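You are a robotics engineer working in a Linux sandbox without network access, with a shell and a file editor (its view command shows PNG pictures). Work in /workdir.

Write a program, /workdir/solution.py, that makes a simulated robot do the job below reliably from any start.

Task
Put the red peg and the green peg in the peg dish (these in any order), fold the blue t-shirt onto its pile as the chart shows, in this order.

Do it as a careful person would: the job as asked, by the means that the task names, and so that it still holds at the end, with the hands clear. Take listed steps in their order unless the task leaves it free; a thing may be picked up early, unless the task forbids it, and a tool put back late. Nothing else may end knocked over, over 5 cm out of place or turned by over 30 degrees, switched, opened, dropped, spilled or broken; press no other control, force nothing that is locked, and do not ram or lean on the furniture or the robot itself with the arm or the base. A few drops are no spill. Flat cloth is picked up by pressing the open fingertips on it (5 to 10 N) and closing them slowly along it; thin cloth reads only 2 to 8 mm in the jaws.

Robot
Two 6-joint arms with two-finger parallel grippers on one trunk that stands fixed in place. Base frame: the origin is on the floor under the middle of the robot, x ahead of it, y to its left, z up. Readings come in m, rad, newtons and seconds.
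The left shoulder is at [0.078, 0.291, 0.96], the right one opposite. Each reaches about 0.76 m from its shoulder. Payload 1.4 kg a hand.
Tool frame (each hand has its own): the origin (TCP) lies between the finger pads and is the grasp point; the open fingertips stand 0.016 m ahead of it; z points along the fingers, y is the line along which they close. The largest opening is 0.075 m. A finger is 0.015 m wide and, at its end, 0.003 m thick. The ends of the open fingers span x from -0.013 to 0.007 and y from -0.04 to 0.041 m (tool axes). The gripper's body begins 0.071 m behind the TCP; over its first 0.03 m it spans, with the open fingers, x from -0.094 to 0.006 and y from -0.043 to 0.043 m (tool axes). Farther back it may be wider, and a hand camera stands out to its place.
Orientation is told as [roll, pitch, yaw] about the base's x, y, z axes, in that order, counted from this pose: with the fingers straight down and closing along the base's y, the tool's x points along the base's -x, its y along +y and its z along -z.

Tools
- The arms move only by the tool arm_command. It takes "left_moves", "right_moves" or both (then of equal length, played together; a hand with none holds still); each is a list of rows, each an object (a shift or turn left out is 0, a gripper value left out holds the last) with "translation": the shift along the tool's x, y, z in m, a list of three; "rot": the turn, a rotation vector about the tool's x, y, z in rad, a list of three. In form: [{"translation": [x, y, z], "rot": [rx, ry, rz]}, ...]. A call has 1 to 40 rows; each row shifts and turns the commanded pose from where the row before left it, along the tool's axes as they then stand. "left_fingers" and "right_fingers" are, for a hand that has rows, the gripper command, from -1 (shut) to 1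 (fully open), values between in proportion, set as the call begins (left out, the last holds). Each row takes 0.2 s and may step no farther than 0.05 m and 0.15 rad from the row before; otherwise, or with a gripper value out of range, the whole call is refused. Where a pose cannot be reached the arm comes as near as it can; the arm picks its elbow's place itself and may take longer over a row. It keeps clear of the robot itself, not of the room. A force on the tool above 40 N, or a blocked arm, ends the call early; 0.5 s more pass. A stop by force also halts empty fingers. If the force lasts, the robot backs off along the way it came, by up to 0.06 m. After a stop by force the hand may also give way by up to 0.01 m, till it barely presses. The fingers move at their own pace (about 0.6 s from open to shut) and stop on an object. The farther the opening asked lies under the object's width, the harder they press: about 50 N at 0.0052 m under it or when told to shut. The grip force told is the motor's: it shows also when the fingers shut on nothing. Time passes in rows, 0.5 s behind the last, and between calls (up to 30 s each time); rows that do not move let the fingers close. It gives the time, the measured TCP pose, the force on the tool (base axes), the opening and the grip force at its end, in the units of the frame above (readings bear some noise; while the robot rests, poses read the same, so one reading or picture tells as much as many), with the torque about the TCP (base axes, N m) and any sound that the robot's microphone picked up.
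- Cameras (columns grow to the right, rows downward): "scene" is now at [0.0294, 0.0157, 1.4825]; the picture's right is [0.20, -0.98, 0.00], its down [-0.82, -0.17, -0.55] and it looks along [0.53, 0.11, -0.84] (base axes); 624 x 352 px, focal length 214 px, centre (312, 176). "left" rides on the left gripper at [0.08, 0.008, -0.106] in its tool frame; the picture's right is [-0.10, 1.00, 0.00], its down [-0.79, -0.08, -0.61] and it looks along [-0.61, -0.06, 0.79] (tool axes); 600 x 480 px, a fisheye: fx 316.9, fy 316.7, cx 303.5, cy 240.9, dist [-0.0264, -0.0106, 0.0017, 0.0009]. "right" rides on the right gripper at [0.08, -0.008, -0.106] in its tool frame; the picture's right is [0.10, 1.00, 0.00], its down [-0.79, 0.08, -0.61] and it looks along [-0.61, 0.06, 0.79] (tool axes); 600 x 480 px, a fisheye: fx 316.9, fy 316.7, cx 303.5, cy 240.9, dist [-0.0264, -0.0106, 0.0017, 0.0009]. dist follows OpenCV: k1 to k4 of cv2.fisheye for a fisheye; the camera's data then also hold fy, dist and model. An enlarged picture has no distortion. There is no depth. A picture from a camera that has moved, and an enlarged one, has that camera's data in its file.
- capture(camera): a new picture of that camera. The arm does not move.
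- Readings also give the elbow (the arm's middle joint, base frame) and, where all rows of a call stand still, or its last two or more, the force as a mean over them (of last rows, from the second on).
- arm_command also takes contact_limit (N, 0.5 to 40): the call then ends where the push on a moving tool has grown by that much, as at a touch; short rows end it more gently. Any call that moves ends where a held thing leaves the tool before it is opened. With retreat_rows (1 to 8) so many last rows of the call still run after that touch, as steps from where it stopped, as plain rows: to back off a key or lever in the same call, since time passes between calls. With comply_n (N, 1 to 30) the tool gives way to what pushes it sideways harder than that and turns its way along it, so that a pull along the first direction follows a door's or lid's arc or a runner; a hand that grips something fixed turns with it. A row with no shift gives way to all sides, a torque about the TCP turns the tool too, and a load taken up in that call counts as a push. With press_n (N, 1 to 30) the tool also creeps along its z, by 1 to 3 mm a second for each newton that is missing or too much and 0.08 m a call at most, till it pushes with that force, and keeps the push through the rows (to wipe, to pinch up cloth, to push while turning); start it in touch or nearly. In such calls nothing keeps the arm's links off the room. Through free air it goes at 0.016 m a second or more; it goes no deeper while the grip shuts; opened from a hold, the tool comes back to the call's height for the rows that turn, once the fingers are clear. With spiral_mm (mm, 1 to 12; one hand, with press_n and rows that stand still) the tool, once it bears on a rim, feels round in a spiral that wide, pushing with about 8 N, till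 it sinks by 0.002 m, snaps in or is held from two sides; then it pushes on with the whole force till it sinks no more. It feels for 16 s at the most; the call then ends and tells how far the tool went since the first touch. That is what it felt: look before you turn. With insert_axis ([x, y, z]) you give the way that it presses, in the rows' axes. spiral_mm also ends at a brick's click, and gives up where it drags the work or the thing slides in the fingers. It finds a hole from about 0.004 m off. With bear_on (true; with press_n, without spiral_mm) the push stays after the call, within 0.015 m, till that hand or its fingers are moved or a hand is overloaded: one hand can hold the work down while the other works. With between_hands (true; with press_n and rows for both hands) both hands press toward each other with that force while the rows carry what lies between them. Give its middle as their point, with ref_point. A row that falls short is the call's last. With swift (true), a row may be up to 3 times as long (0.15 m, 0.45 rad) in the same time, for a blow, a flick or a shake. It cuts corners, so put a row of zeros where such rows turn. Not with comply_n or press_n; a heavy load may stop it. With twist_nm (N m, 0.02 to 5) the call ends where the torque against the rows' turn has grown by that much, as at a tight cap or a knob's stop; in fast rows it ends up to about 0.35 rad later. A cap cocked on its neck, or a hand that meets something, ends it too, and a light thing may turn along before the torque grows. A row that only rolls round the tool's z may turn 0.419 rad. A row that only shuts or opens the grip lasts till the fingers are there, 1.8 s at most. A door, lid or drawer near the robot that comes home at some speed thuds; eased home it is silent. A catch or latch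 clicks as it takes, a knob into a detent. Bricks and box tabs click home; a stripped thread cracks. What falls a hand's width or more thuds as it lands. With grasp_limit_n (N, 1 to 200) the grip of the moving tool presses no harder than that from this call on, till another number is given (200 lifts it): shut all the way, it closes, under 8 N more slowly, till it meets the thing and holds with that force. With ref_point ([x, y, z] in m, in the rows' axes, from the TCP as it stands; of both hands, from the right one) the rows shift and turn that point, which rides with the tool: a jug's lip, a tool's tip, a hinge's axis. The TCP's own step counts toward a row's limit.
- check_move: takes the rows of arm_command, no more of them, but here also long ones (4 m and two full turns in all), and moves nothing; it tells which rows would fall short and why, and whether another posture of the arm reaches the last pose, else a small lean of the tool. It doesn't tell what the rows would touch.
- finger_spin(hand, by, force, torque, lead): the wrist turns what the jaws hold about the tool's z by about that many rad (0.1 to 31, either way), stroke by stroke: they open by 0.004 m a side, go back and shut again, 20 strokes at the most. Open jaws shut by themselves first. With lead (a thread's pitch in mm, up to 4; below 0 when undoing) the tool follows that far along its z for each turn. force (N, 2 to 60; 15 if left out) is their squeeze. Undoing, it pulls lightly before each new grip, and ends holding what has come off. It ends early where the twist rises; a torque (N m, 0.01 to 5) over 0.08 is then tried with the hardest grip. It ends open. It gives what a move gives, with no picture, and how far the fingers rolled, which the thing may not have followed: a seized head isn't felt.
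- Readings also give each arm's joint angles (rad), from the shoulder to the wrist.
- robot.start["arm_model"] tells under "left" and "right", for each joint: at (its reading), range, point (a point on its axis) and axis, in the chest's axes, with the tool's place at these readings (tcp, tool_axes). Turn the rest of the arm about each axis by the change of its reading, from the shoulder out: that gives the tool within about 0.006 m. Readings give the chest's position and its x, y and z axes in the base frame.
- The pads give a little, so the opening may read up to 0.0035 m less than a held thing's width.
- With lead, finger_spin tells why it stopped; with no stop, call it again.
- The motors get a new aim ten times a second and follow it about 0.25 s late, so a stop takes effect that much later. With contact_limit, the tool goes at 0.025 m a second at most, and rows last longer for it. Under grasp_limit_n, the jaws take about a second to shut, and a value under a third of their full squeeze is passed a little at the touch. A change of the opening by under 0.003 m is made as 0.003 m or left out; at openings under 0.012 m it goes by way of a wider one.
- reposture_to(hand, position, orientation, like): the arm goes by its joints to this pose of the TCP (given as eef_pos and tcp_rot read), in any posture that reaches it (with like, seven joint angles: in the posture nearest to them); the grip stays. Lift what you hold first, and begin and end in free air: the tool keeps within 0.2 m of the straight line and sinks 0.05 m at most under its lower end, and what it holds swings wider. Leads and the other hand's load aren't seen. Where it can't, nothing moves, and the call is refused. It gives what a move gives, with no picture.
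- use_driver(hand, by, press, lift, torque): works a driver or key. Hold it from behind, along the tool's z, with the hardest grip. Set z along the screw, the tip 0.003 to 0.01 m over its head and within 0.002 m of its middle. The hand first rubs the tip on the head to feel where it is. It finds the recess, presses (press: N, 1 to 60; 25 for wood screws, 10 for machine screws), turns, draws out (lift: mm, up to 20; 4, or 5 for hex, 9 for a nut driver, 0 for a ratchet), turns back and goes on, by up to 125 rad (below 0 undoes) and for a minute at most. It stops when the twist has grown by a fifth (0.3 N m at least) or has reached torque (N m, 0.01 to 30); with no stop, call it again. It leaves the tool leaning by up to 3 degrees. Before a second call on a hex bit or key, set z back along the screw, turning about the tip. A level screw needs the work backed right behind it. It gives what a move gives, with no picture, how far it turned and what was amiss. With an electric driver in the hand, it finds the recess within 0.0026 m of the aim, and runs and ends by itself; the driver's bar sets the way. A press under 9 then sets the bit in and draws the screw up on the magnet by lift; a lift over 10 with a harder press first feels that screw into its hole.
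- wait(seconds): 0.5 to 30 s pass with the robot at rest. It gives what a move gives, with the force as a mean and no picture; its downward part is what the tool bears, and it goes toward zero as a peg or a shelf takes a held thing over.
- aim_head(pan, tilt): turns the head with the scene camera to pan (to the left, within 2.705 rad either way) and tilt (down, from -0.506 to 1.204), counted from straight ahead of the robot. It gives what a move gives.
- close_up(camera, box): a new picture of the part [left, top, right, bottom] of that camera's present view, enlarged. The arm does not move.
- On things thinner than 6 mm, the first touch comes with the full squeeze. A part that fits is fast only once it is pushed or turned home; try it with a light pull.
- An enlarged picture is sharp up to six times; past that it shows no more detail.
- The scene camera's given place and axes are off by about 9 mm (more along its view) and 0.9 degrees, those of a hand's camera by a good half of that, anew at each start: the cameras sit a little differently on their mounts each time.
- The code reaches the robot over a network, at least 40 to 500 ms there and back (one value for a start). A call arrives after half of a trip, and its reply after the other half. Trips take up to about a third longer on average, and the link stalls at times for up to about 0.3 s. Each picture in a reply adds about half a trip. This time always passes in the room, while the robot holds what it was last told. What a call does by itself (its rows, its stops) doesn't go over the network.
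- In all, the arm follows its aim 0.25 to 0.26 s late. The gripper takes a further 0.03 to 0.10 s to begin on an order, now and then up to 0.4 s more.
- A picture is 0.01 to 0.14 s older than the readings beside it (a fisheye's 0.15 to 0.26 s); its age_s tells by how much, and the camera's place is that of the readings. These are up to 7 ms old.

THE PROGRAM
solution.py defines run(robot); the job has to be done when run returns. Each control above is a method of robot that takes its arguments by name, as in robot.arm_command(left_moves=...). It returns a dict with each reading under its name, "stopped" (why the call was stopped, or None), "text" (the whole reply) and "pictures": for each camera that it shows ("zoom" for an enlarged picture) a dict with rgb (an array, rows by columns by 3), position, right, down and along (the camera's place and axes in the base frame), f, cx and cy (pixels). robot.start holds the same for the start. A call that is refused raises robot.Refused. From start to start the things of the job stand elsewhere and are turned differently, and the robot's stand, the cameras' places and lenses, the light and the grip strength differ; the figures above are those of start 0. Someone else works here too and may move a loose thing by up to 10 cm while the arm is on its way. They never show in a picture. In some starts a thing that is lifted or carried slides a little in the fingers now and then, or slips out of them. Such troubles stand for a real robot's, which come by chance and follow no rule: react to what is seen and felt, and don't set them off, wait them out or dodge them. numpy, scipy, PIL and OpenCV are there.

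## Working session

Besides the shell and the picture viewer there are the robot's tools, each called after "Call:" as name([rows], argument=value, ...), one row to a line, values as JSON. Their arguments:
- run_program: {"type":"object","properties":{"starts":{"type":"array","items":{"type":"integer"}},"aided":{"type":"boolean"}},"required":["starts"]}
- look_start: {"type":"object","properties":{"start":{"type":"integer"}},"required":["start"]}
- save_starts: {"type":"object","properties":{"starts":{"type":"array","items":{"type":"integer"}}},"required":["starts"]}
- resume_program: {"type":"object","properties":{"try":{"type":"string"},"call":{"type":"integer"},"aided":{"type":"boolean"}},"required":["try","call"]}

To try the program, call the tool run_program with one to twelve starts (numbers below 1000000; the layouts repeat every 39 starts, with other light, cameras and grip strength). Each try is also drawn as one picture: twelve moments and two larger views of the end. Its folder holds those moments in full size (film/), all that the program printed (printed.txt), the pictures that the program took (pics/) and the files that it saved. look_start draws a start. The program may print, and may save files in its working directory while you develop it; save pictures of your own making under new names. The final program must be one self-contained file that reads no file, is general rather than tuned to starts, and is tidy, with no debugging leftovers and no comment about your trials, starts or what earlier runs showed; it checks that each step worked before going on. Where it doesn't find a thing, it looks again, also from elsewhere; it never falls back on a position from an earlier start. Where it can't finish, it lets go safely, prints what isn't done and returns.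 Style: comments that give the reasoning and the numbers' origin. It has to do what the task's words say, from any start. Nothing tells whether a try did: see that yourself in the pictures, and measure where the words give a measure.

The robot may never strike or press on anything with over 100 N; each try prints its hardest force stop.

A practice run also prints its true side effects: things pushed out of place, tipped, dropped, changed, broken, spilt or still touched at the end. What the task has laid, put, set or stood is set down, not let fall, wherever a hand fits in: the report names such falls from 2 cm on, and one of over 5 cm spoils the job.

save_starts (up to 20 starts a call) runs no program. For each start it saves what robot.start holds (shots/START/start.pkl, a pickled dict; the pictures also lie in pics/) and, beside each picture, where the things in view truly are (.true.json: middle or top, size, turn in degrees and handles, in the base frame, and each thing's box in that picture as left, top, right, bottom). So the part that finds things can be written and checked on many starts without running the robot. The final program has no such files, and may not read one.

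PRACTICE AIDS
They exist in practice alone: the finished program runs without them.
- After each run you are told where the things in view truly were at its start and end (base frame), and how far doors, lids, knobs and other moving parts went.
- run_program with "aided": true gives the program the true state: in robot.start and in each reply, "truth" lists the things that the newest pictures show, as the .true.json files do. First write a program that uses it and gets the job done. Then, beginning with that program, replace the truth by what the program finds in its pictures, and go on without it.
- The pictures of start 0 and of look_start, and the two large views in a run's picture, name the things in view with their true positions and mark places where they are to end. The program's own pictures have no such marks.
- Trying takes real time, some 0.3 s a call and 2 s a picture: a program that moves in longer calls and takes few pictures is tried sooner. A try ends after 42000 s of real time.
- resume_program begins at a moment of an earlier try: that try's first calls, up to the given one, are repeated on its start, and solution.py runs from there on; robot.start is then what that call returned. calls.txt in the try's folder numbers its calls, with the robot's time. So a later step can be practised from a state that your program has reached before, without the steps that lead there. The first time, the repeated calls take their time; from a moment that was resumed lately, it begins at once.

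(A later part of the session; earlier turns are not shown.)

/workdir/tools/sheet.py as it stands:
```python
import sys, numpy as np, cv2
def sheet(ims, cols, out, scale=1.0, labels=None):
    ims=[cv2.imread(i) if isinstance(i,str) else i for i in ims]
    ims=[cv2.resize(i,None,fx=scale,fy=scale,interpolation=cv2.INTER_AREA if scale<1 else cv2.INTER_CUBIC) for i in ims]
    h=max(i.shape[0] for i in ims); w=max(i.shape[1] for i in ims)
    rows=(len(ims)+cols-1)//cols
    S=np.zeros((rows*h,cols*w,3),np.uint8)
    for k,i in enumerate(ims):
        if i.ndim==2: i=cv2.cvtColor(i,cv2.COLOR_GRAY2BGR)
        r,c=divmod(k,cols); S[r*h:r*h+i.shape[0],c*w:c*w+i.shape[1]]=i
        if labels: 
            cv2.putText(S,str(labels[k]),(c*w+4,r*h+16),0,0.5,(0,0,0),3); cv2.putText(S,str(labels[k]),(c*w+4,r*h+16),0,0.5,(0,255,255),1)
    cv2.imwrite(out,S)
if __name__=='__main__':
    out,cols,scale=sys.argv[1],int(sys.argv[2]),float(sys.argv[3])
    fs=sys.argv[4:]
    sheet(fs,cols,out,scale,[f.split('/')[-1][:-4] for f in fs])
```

```bash
cd /workdir && cat p/d_see.py p/f_pegs.py tools/dev.py build.sh emu.sh rep.sh; ls sim runs
```

```text
# ---------------------------------------------------------------- seeing
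class View:
    """One picture: its geometry, and the colour classes of its pixels."""

    def __init__(self, picture):
        self.rgb = np.asarray(picture['rgb'])
        self.position = np.array(picture['position'], float)
        self.axes = np.array([picture[k] for k in ('right', 'down', 'along')], float)
        self.focal = np.array([picture['f'], picture.get('fy', picture['f'])])
        self.centre = np.array([picture['cx'], picture['cy']])
        self.fisheye = picture['dist'] if picture.get('model') == 'fisheye' else None
        # Logarithms of colour ratios do not change with shade; the 6 calms dark pixels.
        red, green, blue = np.moveaxis(
            np.log(cv2.GaussianBlur(self.rgb.astype(np.float32), (0, 0), 0.7) + 6), -1, 0)
        r, b = red - green, blue - green
        self.warmth, self.light = r - b, np.maximum(np.maximum(red, green), blue)
        self.vivid = np.abs(r)
        # Wood reads r = 0 to 0.2 and b = -0.1 to -0.4; each limit is about half way to a thing.
        lit = self.light > np.log(30)
        self.red = lit & (r + 0.5 * b > 0.25) & (r > 0.35)
        self.green = lit & (r < -0.12) & (b < -0.2) & (r + b < -0.5)
        self.yellow = lit & (b < -0.9) & (np.abs(r - 0.1) < 0.3)
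        self.blue = lit & (b - r > 0.42) & (b > 0.08)

    def _radius(self, angle):
        if self.fisheye is None:
            return np.tan(np.minimum(angle, 1.5))
        return angle * np.polyval(np.r_[self.fisheye[::-1], 1], angle ** 2)

    def pixels(self, points):
        local = (points - self.position) @ self.axes.T
        off_axis = length(local[..., :2]) + 1e-9
        scale = self._radius(np.arctan2(off_axis, local[..., 2])) / off_axis
        return self.centre + self.focal * local[..., :2] * scale[..., None]

    def rays(self, pixels):
        offset = (np.asarray(pixels, float) - self.centre) / self.focal
        table = np.linspace(0, 1.4, 400)
        angle = np.interp(length(offset), self._radius(table), table)
        return at_height(unit(offset) * np.sin(angle)[..., None], np.cos(angle)) @ self.axes

    def cast(self, pixels, z):
        """Where the pixels' rays meet the level z."""
        rays = self.rays(pixels)
        return (self.position + rays * (z - self.position[2]) / np.minimum(rays[..., 2:], -0.02))[..., :2]

    def on_level(self, z, *images, points=MAP_POINTS):
        """Pixel images laid out as maps, as if all they show lay at the level z."""
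        where = np.clip(self.pixels(at_height(points, z)), -9, 9999).astype(np.float32)
        maps = [cv2.remap(image.astype(np.float32), where, None, cv2.INTER_LINEAR) for image in images]
        return [m > 0.5 if image.dtype == bool else m for m, image in zip(maps, images)]


def disc(radius):
    return cv2.getStructuringElement(cv2.MORPH_ELLIPSE, (2 * round(radius / CELL) + 1,) * 2)


def grown(mask, by):
    """A map region grown by some metres, or shrunk if they are below zero."""
    return (cv2.dilate if by > 0 else cv2.erode)(mask.astype(np.uint8), disc(abs(by))) > 0


def area(mask):
    return np.count_nonzero(mask) * CELL ** 2


def parts(mask, least):
    """The connected parts of a map region that cover at least some square metres, largest first."""
    _, labels, facts, _ = cv2.connectedComponentsWithStats(mask.astype(np.uint8))
    sizes = facts[1:, cv2.CC_STAT_AREA] * CELL ** 2
    return [labels == k + 1 for k in np.argsort(-sizes) if sizes[k] >= least]


def outline(mask):
    """The outer border of a region's largest part, anticlockwise, in metres."""
    borders = cv2.findContours(mask.astype(np.uint8), cv2.RETR_EXTERNAL, cv2.CHAIN_APPROX_NONE)[0]
    return MAP_ORIGIN + CELL * max(borders, key=cv2.contourArea)[:, 0, ::-1]


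def polygon(corners):
    cells = np.round(16 * (np.asarray(corners) - MAP_ORIGIN) / CELL).astype(np.int32)
    return cv2.fillPoly(np.zeros(MAP_SHAPE, np.uint8), [cells[:, ::-1]], 1, shift=4) > 0


def hull(mask):
    return polygon(cv2.convexHull(MAP_POINTS[mask].astype(np.float32))[:, 0])


def rectangle(mask):
    """Middle, size (short, long) and direction of the long side of the least box round a region."""
    middle, size, degrees = cv2.minAreaRect(MAP_POINTS[mask].astype(np.float32))
    return np.array(middle), np.sort(size), np.radians(degrees + 90 * (size[0] < size[1]))


def cloth_map(view, z=TABLE):
    """Map of the blue cloth, with its print: all that is less warm than wood between blue."""
    blue, warmth, light = view.on_level(z, view.blue, view.warmth, view.light)
    blue = grown(grown(blue, -0.002), 0.002)
    closed = grown(grown(blue, 0.016), -0.016)
    ring = grown(closed, 0.03) & ~closed & (light > np.log(90))
    if not ring.any():
        return blue
    pale = (warmth < np.median(warmth[ring]) - 0.2) & (light > np.log(90))
    return ndimage.binary_fill_holes(blue | closed & pale)


def find_front(view, things):
    """Map of how far each cell lies behind the table's front edge.

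    The edge is the longest straight step from dim to bright that has all things behind it.
    If none shows, the table reaches under the trunk.
    """
    light = cv2.GaussianBlur(view.on_level(TABLE, view.light)[0], (0, 0), 2)
    seen = ~grown((light < np.log(85)) | things, 0.014) & (length(MAP_POINTS - [0.3, 0]) < 0.65)
    slope = np.stack(np.gradient(light), -1)
    seen &= length(slope) > 0.008
    points, slope, held = MAP_POINTS[seen], unit(slope[seen]), MAP_POINTS[things][::20]
    best = (0.3 * 0.004 / CELL ** 2, heading(0.0), 0.1)      # an edge shows for 0.3 m at least
    for inward in heading(np.radians(np.arange(-70, 70, 0.5))):
        along = slope @ inward
        votes, steps = np.histogram(points @ inward, 200, (-0.2, 0.6),
                                    weights=np.sign(along) * (np.abs(along) > 0.95))
        votes = np.convolve(votes, [0.25, 0.5, 0.25], 'same') * (steps[1:] < np.min(held @ inward) + 0.02)
        if votes.max() > best[0]:
            best = (votes.max(), inward, steps[np.argmax(votes) + 1])
    return MAP_POINTS @ best[1] - best[2]


def find_chart(view, things, depth):
    """Map of the chart, which stands on the table and is less warm in colour than the wood."""
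    warmth, light = (cv2.medianBlur(m, 5) for m in view.on_level(TABLE, view.warmth, view.light))
    ring = grown(things, 0.05) & ~grown(things, 0.025) & (depth > 0.02) & (light > np.log(90))
    pale = ((warmth < np.median(warmth[ring]) - 0.12) & (light > np.median(light[ring]) - 0.3)
            & (np.abs(depth - 0.47) < 0.27) & ~grown(things, 0.01) & (length(MAP_POINTS) < 1.0))
    writing = np.abs(cv2.Laplacian(light, cv2.CV_32F))
    found = parts(grown(grown(pale, 0.008), -0.028), 0.004)
    if not found:
        return np.zeros(MAP_SHAPE, bool)
    return hull(grown(max(found, key=lambda part: writing[part].sum()), 0.022))


def find_cloths(view):
    """Maps of the broad blue things within reach, from left to right."""
    blue = cloth_map(view) & (length(MAP_POINTS - [0.1, 0]) < 0.85)
    cores = parts(grown(blue, -0.024), 0.0005)
    found = [grown(core, 0.04) & blue for core in cores if length(MAP_POINTS[core].mean(0)) < 0.85]
    return sorted(found, key=lambda part: -MAP_POINTS[part][:, 1].mean())


def find_dish(view):
    """Map of the yellow dish at the height of its rim, or None."""
    yellow = grown(grown(view.on_level(TABLE + 0.025, view.yellow)[0], 0.006), -0.006)
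    found = parts(yellow & (length(MAP_POINTS) < 1.0), 0.006)
    return hull(found[0]) if found else None


# ---------------------------------------------------------------- the table and the pegs
PEG_HEIGHT, DISH_FLOOR, DISH_RIM, PILE_TOP = 0.016, TABLE + 0.004, TABLE + 0.03, TABLE + 0.042


class Table:
    """Where things are, as the head camera last saw them with the arms parked."""

    def __init__(self, body):
        self.body = body
        body.park()
        body.robot.aim_head(pan=0.0, tilt=1.0)
        self.depth = self.chart = self.pile = None
        self.survey()

    def survey(self):
        self.body.park()
        view = self.view = self.body.scene()
        cloths, self.dish = find_cloths(view), find_dish(view)
        if not cloths or self.dish is None:
            raise Trouble('the shirt or the dish is not in sight')
        room, things = self.body.room, np.any(cloths + [self.dish], 0)
        if self.depth is None:
            self.depth = find_front(view, things)
            self.chart = find_chart(view, things, self.depth)
            room.put('chart', self.chart, TABLE + 0.27)
        self.shirt = cloths[0]
        self.pile = hull(cloths[-1]) if len(cloths) > 1 else np.zeros(MAP_SHAPE, bool)
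        room.put('pile', self.pile, PILE_TOP)
        room.put('dish', self.dish & ~grown(self.dish, -0.006), DISH_RIM)

    def free_ground(self):
        """Map of the distance to the nearest thing or edge."""
        return np.minimum(distance_to(self.shirt | self.pile | self.dish | self.chart), self.depth)


def find_peg(view, colour, allowed):
    """Middle and direction of the peg of that colour within a map region, or None."""
    mask, vivid, light = view.on_level(TABLE + PEG_HEIGHT / 2, getattr(view, colour), view.vivid, view.light)
    found = parts(grown(grown(mask & allowed, 0.006), -0.006), 0.0003)
    for part in sorted(found, key=lambda part: -np.percentile(vivid[part], 90)):
        middle, size, _ = rectangle(part)
        on_table = np.percentile(light[grown(part, 0.03) & ~part], 75) > np.log(120)
        if size[0] < 0.045 and size[1] < 0.11 and on_table:
            return middle, bearing(np.linalg.eigh(np.cov(MAP_POINTS[part].T))[1][:, 1])
    return None


def peg_route(room, peg, goals, max_tilt):
    """The best hand, and its grips on a peg and at one of some goals (point, direction, slack).

    Both grips have nearly the same tilt, so that the peg comes down level.
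    """
    best = (np.inf, None)
    for hand in BOTH:
        cost, q = grips(room, hand, at_height(peg[0], TABLE), peg[1] + np.pi / 2, 0.25, max_tilt)
        for point, direction, slack in goals if len(q) else []:
            cost_to, q_to = grips(room, hand, point, direction + np.pi / 2, slack, max_tilt)
            tilt, tilt_to = (forward(hand, a)[1][:, 2, 0] for a in (q, q_to))
            total = cost[:, None] + cost_to + np.where(np.abs(tilt[:, None] - tilt_to) < 0.14, 0, np.inf)
            if total.size and total.min() < best[0]:
                i, j = np.unravel_index(np.argmin(total), total.shape)
                best = (total.min(), (hand, q[i], q_to[j]))
    return best[1]


def peg_goals(table, colour):
    """Places for a peg in the dish, and free spots on the way there for a change of hands."""
    middle, _, turn = rectangle(table.dish)
    other = find_peg(table.view, 'green' if colour == 'red' else 'red', grown(table.dish, -0.01))
    # The pegs lie side by side, 0.022 m to either side of the dish's middle.
    ways = turn + np.pi / 2 * np.arange(4)
    if other is not None:
        ways = [min(other[1] + np.pi * np.arange(2),
                    key=lambda way: across(heading(way)) @ (other[0] - middle))]
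    free = MAP_POINTS[(table.free_ground() > 0.06) & (MAP_POINTS[..., 0] > 0.24)][::41]
    spots = free[np.argsort(length(free - [0.3, 0.05]))[:40:4]]
    return ([(at_height(middle + 0.022 * across(heading(way)), DISH_FLOOR), way, 0.5) for way in ways],
            [(at_height(spot, TABLE), 0.0, np.pi / 2) for spot in spots])


def carry_peg(body, table, colour, peg):
    """One try to bring a peg into the dish, or else to where the other hand reaches it."""
    in_dish, on_the_way = peg_goals(table, colour)
    # Look from close by, since the peg may have been moved and the head camera is 0.02 m off.
    for _ in range(3):
        for max_tilt, direct in itertools.product((0.5, 0.75), (True, False)):
            goals = in_dish if direct else [g for g in on_the_way if length(g[0][:2] - peg[0]) > 0.15]
            if route := peg_route(body.room, peg, goals, max_tilt):
                break
        else:
            raise Trouble(f'the {colour} peg is out of reach')
        hand, grip, goal = route
        body.park([1 - hand])
        body.transit({hand: shifted(hand, grip, 0.06 * UP)}, opening=FULL_OPENING)
        planned, peg = peg, find_peg(body.hand_view(hand), colour, length(MAP_POINTS - peg[0]) < 0.15)
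        note('peg', colour, planned, 'hand', hand, 'dish', bool(direct), 'seen', peg)  #dev
        if peg is None:
            return
        if length(peg[0] - planned[0]) < 0.025 and abs(wrap(peg[1] - planned[1], np.pi)) < 0.2:
            break
    low = forward(hand, grip)[0] + at_height(peg[0] - planned[0], 0.0)
    body.press({hand: low}, 5.0, opening=0.042)
    body.fingers([hand], 0.0, grasp_limit_n=25)
    held = 0.008 < body.opening(hand) < 0.024
    if not (body.lead({hand: [low + 0.06 * UP]}, opening=None if held else 0.042) and held
            and body.transit({hand: shifted(hand, goal, 0.06 * UP)}, speed=0.24)):
        return
    low = forward(hand, goal)[0]
    if direct:
        dish = find_dish(body.hand_view(hand))
        note('dish', rectangle(table.dish)[0], dish is not None and rectangle(dish))  #dev
        if dish is not None and rectangle(dish)[1][0] > 0.1:
            low[:2] += rectangle(dish)[0] - rectangle(table.dish)[0]
            body.room.put('dish', dish & ~grown(dish, -0.006), DISH_RIM)
    body.press({hand: low}, 4.0)
    body.fingers([hand], 0.032, grasp_limit_n=200)
    body.lead({hand: [low + 0.06 * UP]})


def put_pegs(body, table):
    for _ in range(10):
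        reach = (table.depth > 0) & (length(MAP_POINTS) < 0.9) & ~table.chart & ~table.pile
        pegs = {colour: find_peg(table.view, colour, reach) for colour in ('red', 'green')}
        loose = [colour for colour, peg in pegs.items()
                 if peg is None or sample(distance_to(table.dish), peg[0]) > -0.008]
        if not loose:
            return
        found = [colour for colour in loose if pegs[colour]]
        if not found:
            raise Trouble(f'the {loose[0]} peg is not in sight')
        carry_peg(body, table, found[0], pegs[found[0]])
        table.survey()
    raise Trouble('the pegs are not in the dish')


# ---- development only
import time as _time, builtins as _b, pickle as _pk, traceback as _tb
np.set_printoptions(precision=3, suppress=True, linewidth=220)
_log = open('log.txt', 'w')
def note(*a): _b.print('   #', *[round(float(x), 4) if isinstance(x, (float, np.floating)) else x for x in a], file=_log, flush=True)
def dump(name, img): cv2.imwrite(name + '.png', img)
class Spy:
    def __init__(s, r): s.r = r; s.start = r.start; s.Refused = r.Refused; s.n = 0; s.body = None; s.truth = r.start.get('truth'); s.cpu = _time.process_time()
    def __getattr__(s, name):
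        def call(**kw):
            t = _time.time(); cpu = _time.process_time() - s.cpu; r = getattr(s.r, name)(**kw); s.n += 1; s.truth = r.get('truth', s.truth)
            hs = [h for h in HANDS if h + '_moves' in kw]
            msg = f"{s.n:3d} t={r.get('t')} cpu {cpu:.1f} real {_time.time() - t:.0f} {name} " + ' '.join(f'{k}={len(v) if "moves" in k else round(v, 2) if isinstance(v, float) else v}' for k, v in kw.items())
            for h in hs: msg += f"\n      {h[0]} p={np.array(r[h + '_eef_pos'])} F={r[h + '_contact_force']} w={r[h + '_gripper_width']}"
            for l in r['text'].split('\n'):
                if l and not l.startswith(('t:', 'chest', 'head', 'left_', 'right_', 'left joints allow', 'right joints allow')) and name not in ('capture', 'close_up'): msg += '\n      !! ' + l[:300]
            _b.print(msg, file=_log, flush=True); s.cpu = _time.process_time(); return r
        return call
def true(body, name='blue t-shirt'):
    return next((t for t in body.robot.truth or [] if t['name'] == name and 'centre' in t), None)
_send0 = Body._send
def _send1(s, path, hands, opening, **o):
    ok = _send0(s, path, hands, opening, **o)
    note('lag mm', *[((s.pose(h)[0] - forward(h, s.aim[h])[0]) * 1000).round(0) for h in hands], 'mrad', *[((s.aim[h] - s.joints()[h]) * 1000).round(0) for h in hands]); return ok
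Body._send = _send1
def run(robot):
    try: main(Spy(robot))
    except Exception: note(_tb.format_exc())
def look(body, tag):
    p = np.array([body.tip(h) for h in BOTH if np.abs(body.aim[h] - PARK[h]).max() > 0.2]); m = p.mean(0)
    c = body.wide.pixels(m - UP * max(m[2] - TABLE - 0.04, 0) / 2 + [0.04, 0, 0]); r = np.array([110, 62]) * (1.4 if m[2] > 1.05 else 1.0)
    body.robot.close_up(camera='scene', box=np.clip([c - r, c + r], 0, [624, 352]).astype(int).ravel().tolist()); tell(body, tag)
def tell(body, tag):
    t = true(body); note('TRUE', tag, t and {k: t.get(k) for k in ('own_corners', 'neck', 'lies_open', 'top_z')}, 'tips', body.tip(0), body.tip(1))
_fs = find_shirt
def find_shirt(body, table, near):
    r = _fs(body, table, near); tell(body, 'seen'); return r
#!/bin/bash
# development build: parts + dev aids + experiment
cd /workdir; cat p/[a-y]_*.py tools/dev.py ${1:-e.py} > solution.py
#!/bin/bash
# two at a time
cd /workdir; export OMP_NUM_THREADS=1 OPENBLAS_NUM_THREADS=1; cp solution.py /tmp/sol_$$.py; export SOL=/tmp/sol_$$.py
printf '%s\n' "$@" | xargs -P2 -n1 python sim/emu.py 2>&1
#!/bin/bash
# rep.sh dir... : sheet of zooms + key notes
cd /workdir; F=""; for d in "$@"; do [ -d $d/pics ] && F="$F $(ls $d/pics/*zoom.png)" || F="$F $(ls $d/*zoom.png)"; echo "== $d"; grep -h "spread:\|SLIP\|# box\|# stage\|DONE\|corners apart\|print share\|# hung" $d/log.txt | grep -v "note(" | sed 's/   # //' | tr '\n' '|' | cut -c1-${W:-1500}; echo; done
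python tools/sheet.py view/a.png ${C:-6} ${S:-0.45} $F
runs:
003_start6
004_start6
005_start0
005_start12
005_start16
005_start17
005_start21
005_start22
005_start23
005_start29
005_start3
005_start33
005_start36
005_start8
006_start2
006_start25
006_start4
006_start5
006_start6
006_start8
007_start2
007_start25
007_start32
007_start38
007_start4
007_start5
008_start1
008_start10
008_start14
008_start15
008_start7
008_start9
009_start1
009_start10
009_start14
009_start15
009_start7
009_start9
010_start11
010_start13
010_start18
010_start19
010_start2
010_start20
010_start24
010_start25
010_start26
010_start4
010_start5
010_start6
011_start20
011_start22
011_start27
011_start28
011_start30
011_start31
011_start32
011_start34
011_start35
011_start37
011_start38
011_start8

sim:
cloth.py
draw.py
emu.py
heap.npy
heap0.npy
heap1.npy
heap2.npy
heap3.npy
jit.py
kern.src
layouts.pkl
mkheap.py
t1.py
t2.py
t3.py
t4.py
```

```bash
cd /workdir && cat sim/emu.py | head -150; nproc; free -g; ls runs/010_start2 runs/010_start2/pics | head -60
```

```text
# local stand-in for the robot: soft arms, pegs, cloth, simple pictures
import numpy as np, cv2, json, os, sys, pickle, time
sys.path[:0] = ['/workdir/sim', '/workdir/tools']
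from draw import *
import cloth, prog
from scipy.spatial.transform import Rotation as Rot
G = {}; prog.use(G, 'c'); forward, inverse, HANDS, DOWN, BOTH, STIFF = (G[k] for k in ('forward', 'inverse', 'HANDS', 'DOWN', 'BOTH', 'STIFFNESS'))
QLO = np.array([-2.583, -1.536, 0.035, -1.536, 0.035, -2.059]); QHI = np.array([3.019, 2.059, 3.054, 1.536, 3.107, 2.059])
def Rz(a): return Rot.from_euler('z', a).as_matrix()
LAYOUTS = pickle.load(open('/workdir/sim/layouts.pkl', 'rb')) if os.path.exists('/workdir/sim/layouts.pkl') else {}
class Emu:
    class Refused(Exception): pass
    def __init__(s, n, out=None, shirt='heap', live=True, **cp):
        s.L = L = pickle.loads(pickle.dumps(LAYOUTS[n % 39])); s.rg = rg = np.random.default_rng(n); s.out = out; s.n = 0; s.t = 0.0; s.live = live; s.awake = 0.0; s.wake = 0; s.notes = []
        s.st0 = pickle.load(open(f'/workdir/shots/{n % 39}/start.pkl', 'rb'))
        s.cmd = [(np.array(s.st0[h + '_eef_pos']), Rot.from_euler('xyz', s.st0[h + '_tcp_rot']).as_matrix() @ DOWN) for h in HANDS]
        s.qc = np.array([inverse(h, *s.cmd[h]) for h in BOTH]); s.q = s.qc.copy(); s.qf = s.qc.copy(); s.ql = s.qc.copy()
        s.off = rg.normal(size=(2, 6)) * [0.005, 0.006, 0.008, 0.025, 0.025, 0.03]; s.sag = rg.normal(size=(2, 6, 6)) * 0.003
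        s.lo = -np.array([5, 11, 18, 5, 9, 7]) * 1e-3 * rg.uniform(0.6, 1.3, (2, 6)); s.hi = np.array([4, 17, 7, 14, 6, 7]) * 1e-3 * rg.uniform(0.6, 1.3, (2, 6))
        s.w = np.full(2, 0.075); s.wc = s.w.copy(); s.F = np.zeros((2, 3)); s.hold = [None, None]; s.pan, s.tilt = s.st0['head pan, tilt']
        s.cerr = {c: (rg.normal(size=3) * (0.0055 if c == 'scene' else 0.003), Rot.from_rotvec(rg.normal(size=3) * (0.009 if c == 'scene' else 0.005)).as_matrix()) for c in ('scene', 'left', 'right')}
        s.pegs = [[np.r_[p[:2], 0.748], Rz(p[2])] for p in L['pegs']]
        s.cl = Cloth(**cp); s.setboxes(); c = L['heap']
        if isinstance(shirt, str):
            X = np.load('/workdir/sim/heap.npy'); s.cl.x[:, :3] = X @ Rz(c[2]).T + [c[0], c[1], 0]
        elif isinstance(shirt, tuple): s.cl.place(np.array(shirt[:2]), shirt[2], *shirt[3:]); s.cl.settle(0.2)
        s.start = s.reply(); s.start['pictures'] = {c: s.picture(c) for c in ('scene', 'left', 'right')}; s.start['truth'] = s.truth()
    def setboxes(s):
        L = s.L; a, d = L['front']; u = np.array([np.cos(a), np.sin(a), 0]); s.table = (u * (d + 0.39) + [0, 0, 0.72], (0.78, 1.7, 0.04), a)
        s.pile = (np.r_[L['pile'][:2], 0.761], (0.189, 0.229, 0.042), L['pile'][2]); c = L['chart']; s.chart = (np.r_[np.array(c[:2]) + 0.05 * np.array([np.cos(c[2]), np.sin(c[2])]), 0.87], (0.02, 0.42, 0.26), c[2])
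        s.cl.boxes([s.table, s.pile, (np.r_[L['dish'][:2], 0.755], (0.13, 0.12, 0.03), L['dish'][2]), s.chart, ((-0.1, 0, 0.885), (0.514, 0.82, 0.02), 0)])
    def true(s, q=None):
        q = s.q if q is None else q; return forward(BOTH, q + s.off + np.einsum('hij,hj->hi', s.sag, q - [0, .6, 1.6, .7, 1.57, 0]))
    def truth(s):
        X = s.cl.x[:, :3].astype(float)
        return [dict(name='blue t-shirt', centre=X.mean(0).round(3).tolist(), top_z=round(X[:, 2].max(), 3), own_corners=[X[KEY[k]].round(3).tolist() for k in ('H1', 'H2', 'S2', 'S1')], neck=((X[KEY['N1']] + X[KEY['N2']]) / 2).round(3).tolist())]
    def reply(s, stopped=None):
        p, R, _ = forward(BOTH, s.q); r = dict(t=round(s.t, 1), stopped=stopped, text=stopped or '', pictures={}); s.n += 1
        for h, k in enumerate(HANDS):
            r[k + '_eef_pos'] = p[h].round(4).tolist(); r[k + '_tcp_rot'] = Rot.from_matrix(R[h] @ DOWN.T).as_euler('xyz').round(3).tolist()
            r[k + '_contact_force'] = (s.F[h] + s.rg.normal(size=3) * 1.5).round(1).tolist(); r[k + '_gripper_width'] = round(float(s.w[h]), 4)
        return r
    def inside(s, box, p, m=0.0): return np.all(abs(Rz(box[2]).T @ (p - box[0]))[:2] < np.array(box[1][:2]) / 2 + m)
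    def floor(s, p): return 0.782 if s.inside(s.pile, p) else 0.74 if s.inside(s.table, p) else 0.0
    def say(s, m):
        if not s.notes or s.notes[-1][1] != m: s.notes.append((round(s.t, 1), m))
    def tick(s):
        dt = 0.05; s.t += dt; old = s.true(); s.ql += (s.qc - s.ql) * 0.3; s.qf = np.clip(s.qf, s.ql - s.hi, s.ql - s.lo); q = s.qf.copy(); s.F[:] = 0
        p, R, B = s.true(q); tip = p + 0.016 * R[..., 2]
        for h in BOTH:
            pen = s.floor(tip[h]) + 0.001 + 0.007 * abs(R[h, 2, 0]) - tip[h, 2]
            if pen > 0:
                z = forward(h, q[h] + 1e-4 * np.vstack([np.zeros(6), np.eye(6)]))[0][:, 2]; J = (z[1:] - z[0]) / 1e-4; f = pen / (J @ (J / STIFF)); q[h] += f * J / STIFF; s.F[h, 2] = f
                if s.floor(tip[h]) > 0.75 and f > 3: s.say('pressed on the pile')
            if B[h, 2:, 2].min() - 0.018 < 0.738: s.say('body on the table')
            for b in B[h, :3]:
                if s.inside(s.chart, b, 0.01) and b[2] < 1.0: s.say('hit the chart')
        s.q = q; p, R, B = s.true(); w0 = s.w.copy(); A = []
        if G2['arm_gaps'](B[0], B[1]).min() < -0.004: s.say('arms meet')
        for h in BOTH:
            tip = p[h] + 0.016 * R[h, :, 2]; H = s.hold[h]
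            if H is None and s.wc[h] < 0.005 and s.w[h] > 0.012: H = s.hold[h] = s.grab(h, p[h], R[h])
            s.w[h] += np.clip(max(s.wc[h], H['w'] if H else 0) - s.w[h], -0.125 * dt, 0.125 * dt)
            if H and s.wc[h] > 0.005 and s.w[h] > H['w'] + 0.004:
                if 'peg' in H:
                    g = s.pegs[H['peg']]; s.say(f'peg let go {1000 * (g[0][2] - 0.748):.0f} mm up'); g[0][2] = 0.75; g[1] = Rz(np.arctan2(g[1][1, 0], g[1][0, 0]))
                s.hold[h] = H = None
            if H and 'peg' in H: s.pegs[H['peg']] = [p[h] + R[h] @ H['p'], R[h] @ H['R']]
            if H and 'ai' in H:
                f = lambda w: np.clip((H['w0'] - w) / (H['w0'] - H['w']), 0, 1); loc = lambda k: H['a'] + (H['b'] - H['a']) * [k, k, np.sqrt(max(0, 1 - (1 - k) ** 2))]
                A.append((H['ai'], H['aw'], old[0][h] + loc(f(w0[h])) @ old[1][h].T, p[h] + loc(f(s.w[h])) @ R[h].T))
        if A: s.wake = 12
        if s.wake and s.live:
            s.awake += dt
            if A:
                ai, aw, a0, a1 = (np.concatenate([a[k] for a in A]) for k in range(4)); a0, a1 = v4(a0), v4(a1); ai = np.ascontiguousarray(ai.ravel(), 'i'); aw = v4(aw)
                for k in range(5): s.cl.step(ai, aw, a0 + (a1 - a0) * np.float32(k / 5), a0 + (a1 - a0) * np.float32((k + 1) / 5))
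            else: s.cl.settle(dt)
            s.wake -= 1 if s.cl.vmax < 0.05 else 0.3; s.wake = max(s.wake, 0)
            if len(A) == 2:
                uv = [UV[a[0]].mean((0, 1)) for a in A]; d = np.linalg.norm(p[0] + 0.012 * R[0, :, 2] - p[1] - 0.012 * R[1, :, 2]); over = d - (np.linalg.norm(uv[0] - uv[1]) - 0.02)
                if over > 0: u = (p[1] - p[0]) / d; s.F[0] += u * over * 250; s.F[1] -= u * over * 250
                if over > 0.05: s.say('overstretched')
        if s.out and s.wake and round(s.t * 20) % 20 == 0 and os.environ.get('FILM'): cv2.imwrite(f'{s.out}/film_{s.t:05.0f}.png', s.render(look(np.array([1.1, -0.5, 1.35]), (0.38, 0, 0.85), 480, 480, 360), 480, 360, chart=False)[..., ::-1])
    def grab(s, h, p, R):
        for k, (c, Q) in enumerate(s.pegs):
            d = R.T @ (c - p)
            u = R.T @ Q[:, 0]; e = d + u * np.clip(-(d - [0, 0, 0.008]) @ u, -0.03, 0.03)
            if abs(e[1]) < s.w[h] / 2 - 0.004 and abs(e[0]) < 0.01 and -0.02 < e[2] < 0.02:
                d[1] = 0; return dict(peg=k, p=d, R=R.T @ Q, w=0.016)
        tip = p + 0.016 * R[:, 2]; w = s.w[h]; us = np.linspace(-0.5, 0.5, 9) * w
        if tip[2] > s.floor(tip) + 0.012: return None
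        on = [u for u in us if s.cl.hits(tip + u * R[:, 1])]
        if len(on) < 3 or s.F[h, 2] < 1.5: s.say('pinch missed'); return None
        ai, aw, a, b, nl = [], [], [], [], []; span = on[-1] - on[0]
        for f in (-1, -0.45, 0.45, 1):
            for dx in (-0.004, 0.004):
                o = tip + ((on[0] + on[-1]) / 2 + f * span * 0.48) * R[:, 1] + dx * R[:, 0]; hit = s.cl.hits(o); nl.append(len(hit))
                for j, (t, wt, z) in enumerate(hit):
                    ai.append(T[t]); aw.append([*wt, 0.35]); a.append(R.T @ (np.r_[o[:2], z] - p)); b.append([dx, np.sign(f) * (j + 0.55) * s.cl.th, 0.016 - 0.003 - (1 - abs(f)) * span / 2])
        return dict(ai=np.array(ai), aw=np.array(aw), a=np.array(a), b=np.array(b), w0=w, w=min(0.0016 * np.mean(nl), 0.011))
    def arm_command(s, **kw):
        k = 3 if kw.get('swift') else 1; n = max(len(kw.get(h + '_moves', [])) for h in HANDS); assert 1 <= n <= 40; s.idle(0.2)
        for h, name in enumerate(HANDS):
            if name + '_fingers' in kw: assert -1 <= kw[name + '_fingers'] <= 1; s.wc[h] = (kw[name + '_fingers'] + 1) * 0.0375
        for i in range(n):
            q0 = s.qc.copy(); q1 = q0.copy()
            for h, name in enumerate(HANDS):
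                if name + '_moves' not in kw: continue
                r = kw[name + '_moves'][i]; assert np.linalg.norm(r['translation']) <= 0.05 * k and np.linalg.norm(r['rot']) <= 0.15 * k, r
                p, R = s.cmd[h]; s.cmd[h] = (p + R @ r['translation'], R @ Rot.from_rotvec(r['rot']).as_matrix()); q1[h] = np.clip(inverse(h, *s.cmd[h]), QLO, QHI)
                e = forward(h, q1[h])
                if np.linalg.norm(e[0] - s.cmd[h][0]) > 0.002 or abs(e[1] - s.cmd[h][1]).max() > 0.02: s.say('out of reach')
            for j in range(4): s.qc = q0 + (q1 - q0) * (j + 1) / 4; s.tick()
        s.idle(0.5)
        while n == 1 and any(abs(max(s.wc[h], s.hold[h]['w'] if s.hold[h] else 0) - s.w[h]) > 1e-4 for h in BOTH): s.tick()
        return s.reply()
    def idle(s, t):
        for _ in range(round(t * 20)): s.tick()
    def wait(s, seconds): s.idle(seconds); return s.reply()
    def aim_head(s, pan, tilt): s.pan, s.tilt = pan, tilt; s.idle(1); return s.reply()
    def reposture_to(s, hand, position, orientation, like=None):
        h = HANDS.index(hand); s.cmd[h] = (np.array(position), Rot.from_euler('xyz', orientation).as_matrix() @ DOWN); s.qc[h] = inverse(h, *s.cmd[h]); s.idle(2); return s.reply()
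    def render(s, c, W, H, chart=True):
        cv = Canvas(c, W, H); L = s.L; I = np.eye(3)
        cv.box(s.table[0], s.table[1], Rz(s.table[2]), (222, 190, 150), 0.04); cv.box(s.pile[0], s.pile[1], Rz(s.pile[2]), None, 0.02, 10)
        if chart:
            R = Rz(s.chart[2]) @ Rot.from_euler('y', 0.35).as_matrix(); cv.box(s.chart[0], (0.003, 0.42, 0.275), R, (400, 400, 400))
            for k in range(9): cv.box(s.chart[0] + R @ [-0.003, 0, 0.026 * (k - 4)], (0.002, 0.36, 0.003), R, (150, 150, 150))
        d = np.r_[L['dish'][:2], 0.742]; R = Rz(L['dish'][2]); Y = (215, 195, 35); cv.box(d, (0.13, 0.12, 0.004), R, Y)
        for g in (-1, 1): cv.box(d + R @ [0.063 * g, 0, 0.013], (0.004, 0.12, 0.03), R, Y); cv.box(d + R @ [0, 0.058 * g, 0.013], (0.13, 0.004, 0.03), R, Y)
        for (p, R), col in zip(s.pegs, [(170, 30, 25), (40, 130, 35)]): cv.box(p, (0.072, 0.017, 0.016), R, col)
        D = (42, 42, 44); cv.box(np.array([-0.1, 0, 0.885]), (0.514, 0.82, 0.02), I, D); P, RR, B = s.true()
        for h in BOTH:
            p, R = P[h], RR[h]; cv.box(p + R @ [-0.044, 0, -0.086], (0.1, 0.09, 0.03), R, D, 0.015); cv.box(p + R @ [-0.044, 0, -0.15], (0.06, 0.06, 0.1), R, D, 0.02)
            for g in (-1, 1):
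                y = s.w[h] / 2; V = np.array([[x, g * (y + dy), z] for z, xs, t in ((0.016, (-0.005, 0.005), 0.003), (-0.071, (-0.06, 0.005), 0.035)) for x in xs for dy in (0, t)])
                cv.add(p + V @ R.T, np.array([[0, 1, 3], [0, 3, 2], [0, 1, 5], [0, 5, 4], [2, 3, 7], [2, 7, 6], [0, 2, 6], [0, 6, 4], [1, 3, 7], [1, 7, 5]]), np.tile(D, (8, 1)))
            for a, b, col in ((G['WAIST'][h], B[h, -5], (235, 235, 235)), (B[h, -5], B[h, -1], (235, 235, 235)), (B[h, -1], B[h, 10], D)):
                u = (b - a) / np.linalg.norm(b - a); v = np.cross(u, [0.01, 0.02, 1]); v /= np.linalg.norm(v); cv.box((a + b) / 2, (np.linalg.norm(b - a) + 0.04, 0.07, 0.07), np.array([u, v, np.cross(u, v)]).T, col)
        cv.cloth(s.cl.x); return cv.image()
    def picture(s, cam, box=None):
        if cam == 'scene':
            a = np.array([np.cos(s.pan) * np.cos(s.tilt), np.sin(s.pan) * np.cos(s.tilt), -np.sin(s.tilt)]); r = np.array([np.sin(s.pan), -np.cos(s.pan), 0]); W, H = 624, 352
            c = dict(position=np.array([0.03, 0.0, 1.482]), along=a, right=r, down=np.cross(a, r), f=s.st0['pictures']['scene']['f'], cx=312., cy=176.); t = dict(c)
            if box is not None:
                k = min(W / (box[2] - box[0]), H / (box[3] - box[1])); c.update(f=c['f'] * k, cx=(c['cx'] - (box[0] + box[2]) / 2) * k + W / 2, cy=(c['cy'] - (box[1] + box[3]) / 2) * k + H / 2); t = dict(c)
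            t['position'] = c['position'] + s.cerr[cam][0]
            for k in ('along', 'right', 'down'): t[k] = s.cerr[cam][1] @ c[k]
        else:
2
               total        used        free      shared  buff/cache   available
Mem:               3           0           3           0           0           3
Swap:              0           0           0
runs/010_start2:
calls.txt
film
film.png
log.txt
pics
printed.txt
solution.py
truth.pkl

runs/010_start2/pics:
000_left.json
000_left.png
000_right.json
000_right.png
000_scene.json
000_scene.png
003_scene.json
003_scene.png
```

```bash
cd /workdir && ls runs/009_start1/pics runs/009_start14/pics runs/008_start14/pics | grep png | tr '\n' ' '; python tools/sheet.py view/a.png 6 0.45 $(ls runs/009_start14/pics/*zoom.png runs/009_start15/pics/*zoom.png runs/009_start7/pics/*zoom.png runs/009_start9/pics/*zoom.png 2>/dev/null); grep -c . runs/009_start14/log.txt; tail -3 runs/009_start14/calls.txt
```

```text
000_left.png 000_right.png 000_scene.png 000_left.png 000_right.png 000_scene.png 003_scene.png 004_zoom.png 008_zoom.png 009_right.png 014_zoom.png 015_right.png 020_zoom.png 021_right.png 025_zoom.png 026_right.png 032_zoom.png 033_right.png 037_zoom.png 038_right.png 043_zoom.png 044_right.png 049_zoom.png 050_right.png 000_left.png 000_right.png 000_scene.png 003_scene.png 004_zoom.png 008_zoom.png 009_left.png 013_zoom.png 014_left.png 020_zoom.png 021_left.png 026_zoom.png 027_left.png 032_zoom.png 033_left.png 038_zoom.png 039_left.png 044_zoom.png 045_left.png 049_zoom.png 050_left.png 057_zoom.png 058_right.png 063_zoom.png 064_right.png 069_zoom.png 070_right.png 074_zoom.png 075_right.png 080_zoom.png 081_right.png 086_zoom.png 087_right.png 092_zoom.png 093_right.png 097_zoom.png 098_right.png 370
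307 155.6 s check_move
308 155.9 s check_move
309 156.2 s check_move
```

View /workdir/view/a.png

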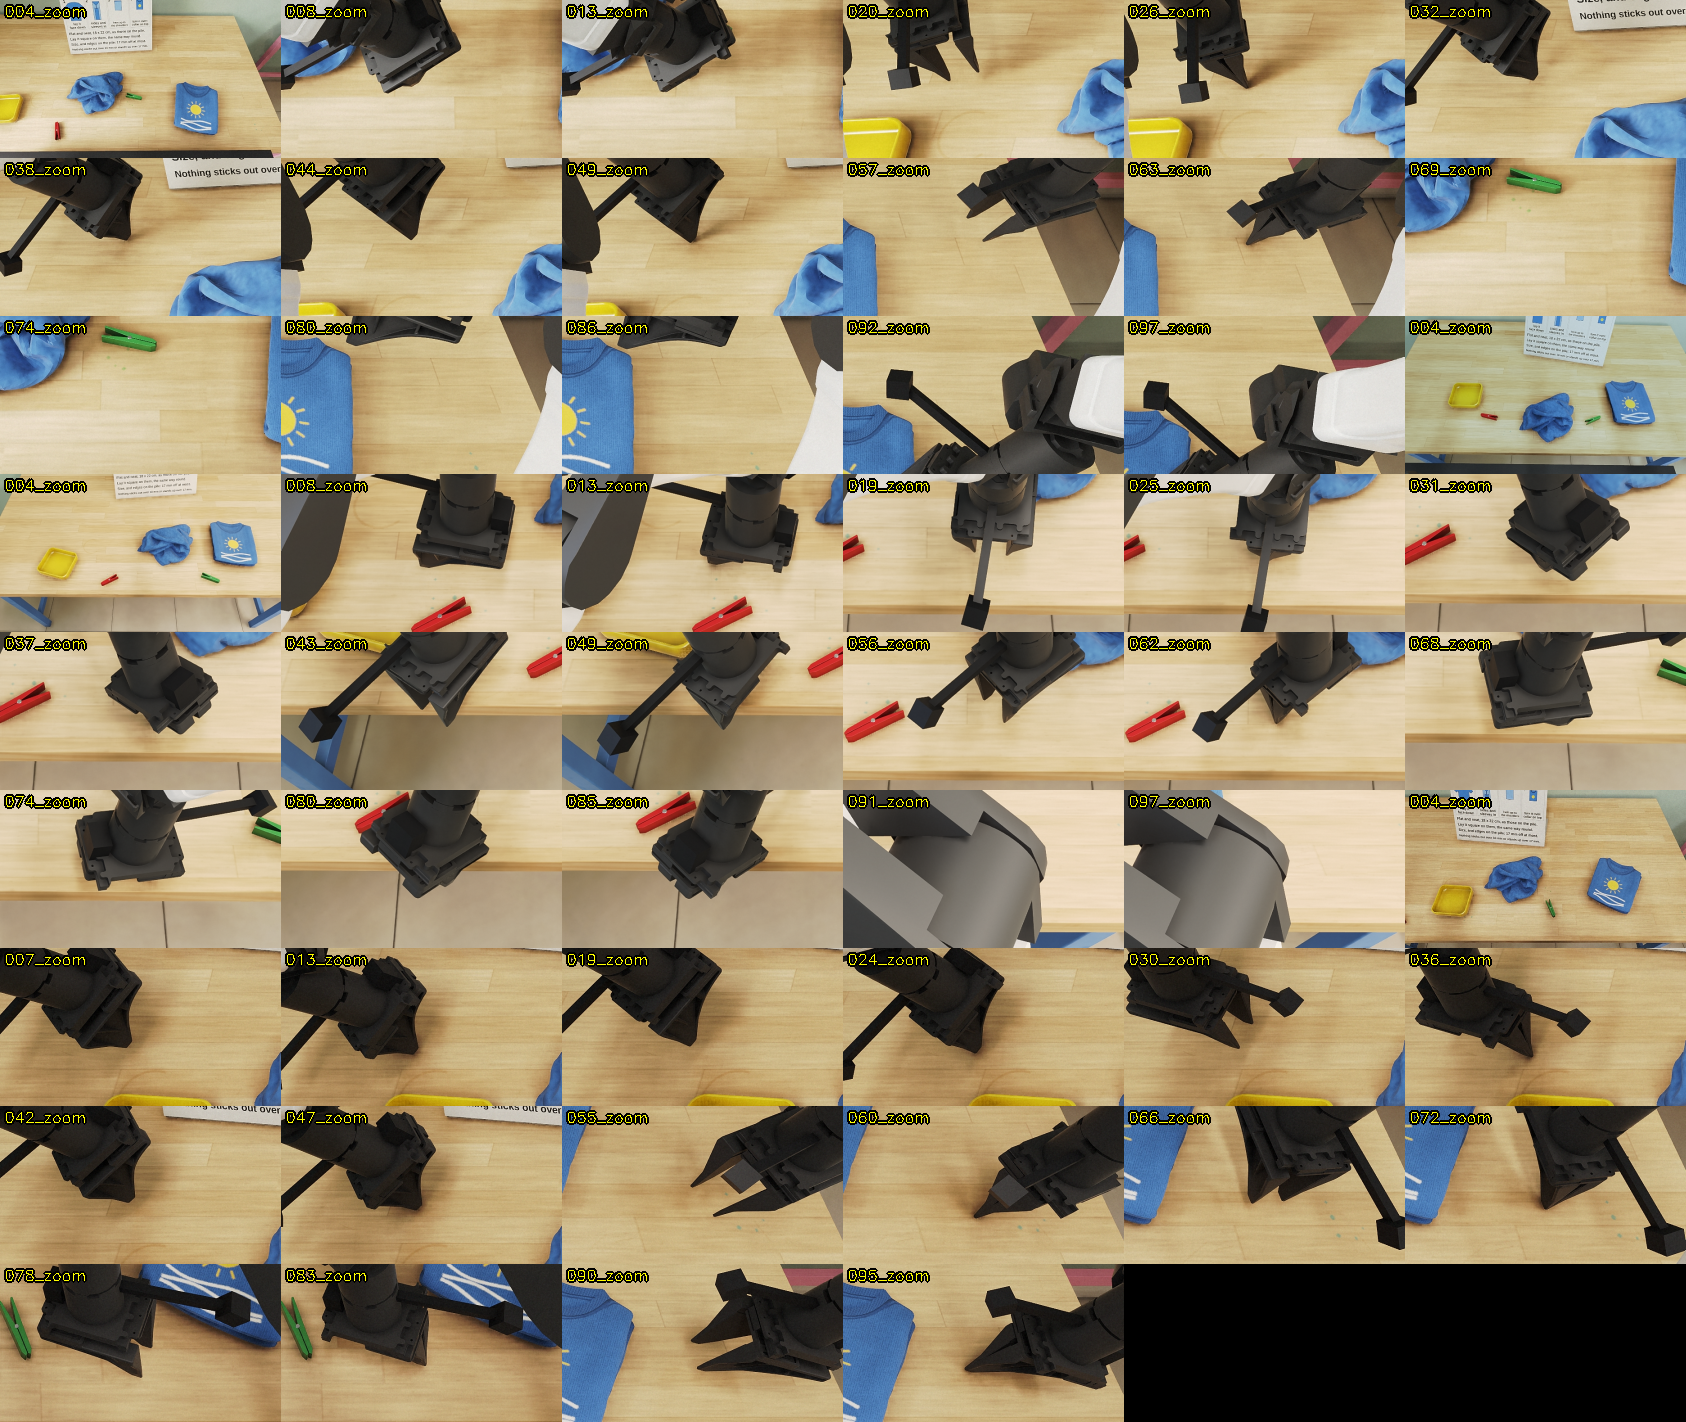

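```bash
cd /workdir && for d in runs/006_start2 runs/006_start5 runs/007_start2 runs/007_start5 runs/007_start25; do echo $d $(ls $d/pics/*zoom.png 2>/dev/null | wc -l) $(tail -1 $d/calls.txt); done; python tools/sheet.py view/a.png 5 0.5 $(ls runs/007_start2/pics/*zoom.png runs/007_start5/pics/*zoom.png runs/007_start25/pics/*zoom.png | head -25)
```

```text
runs/006_start2 5 37 56.7 s close_up
runs/006_start5 4 30 38.5 s close_up
runs/007_start2 4 36 54.8 s close_up
runs/007_start5 7 44 59.9 s close_up
runs/007_start25 6 44 76.5 s close_up
```

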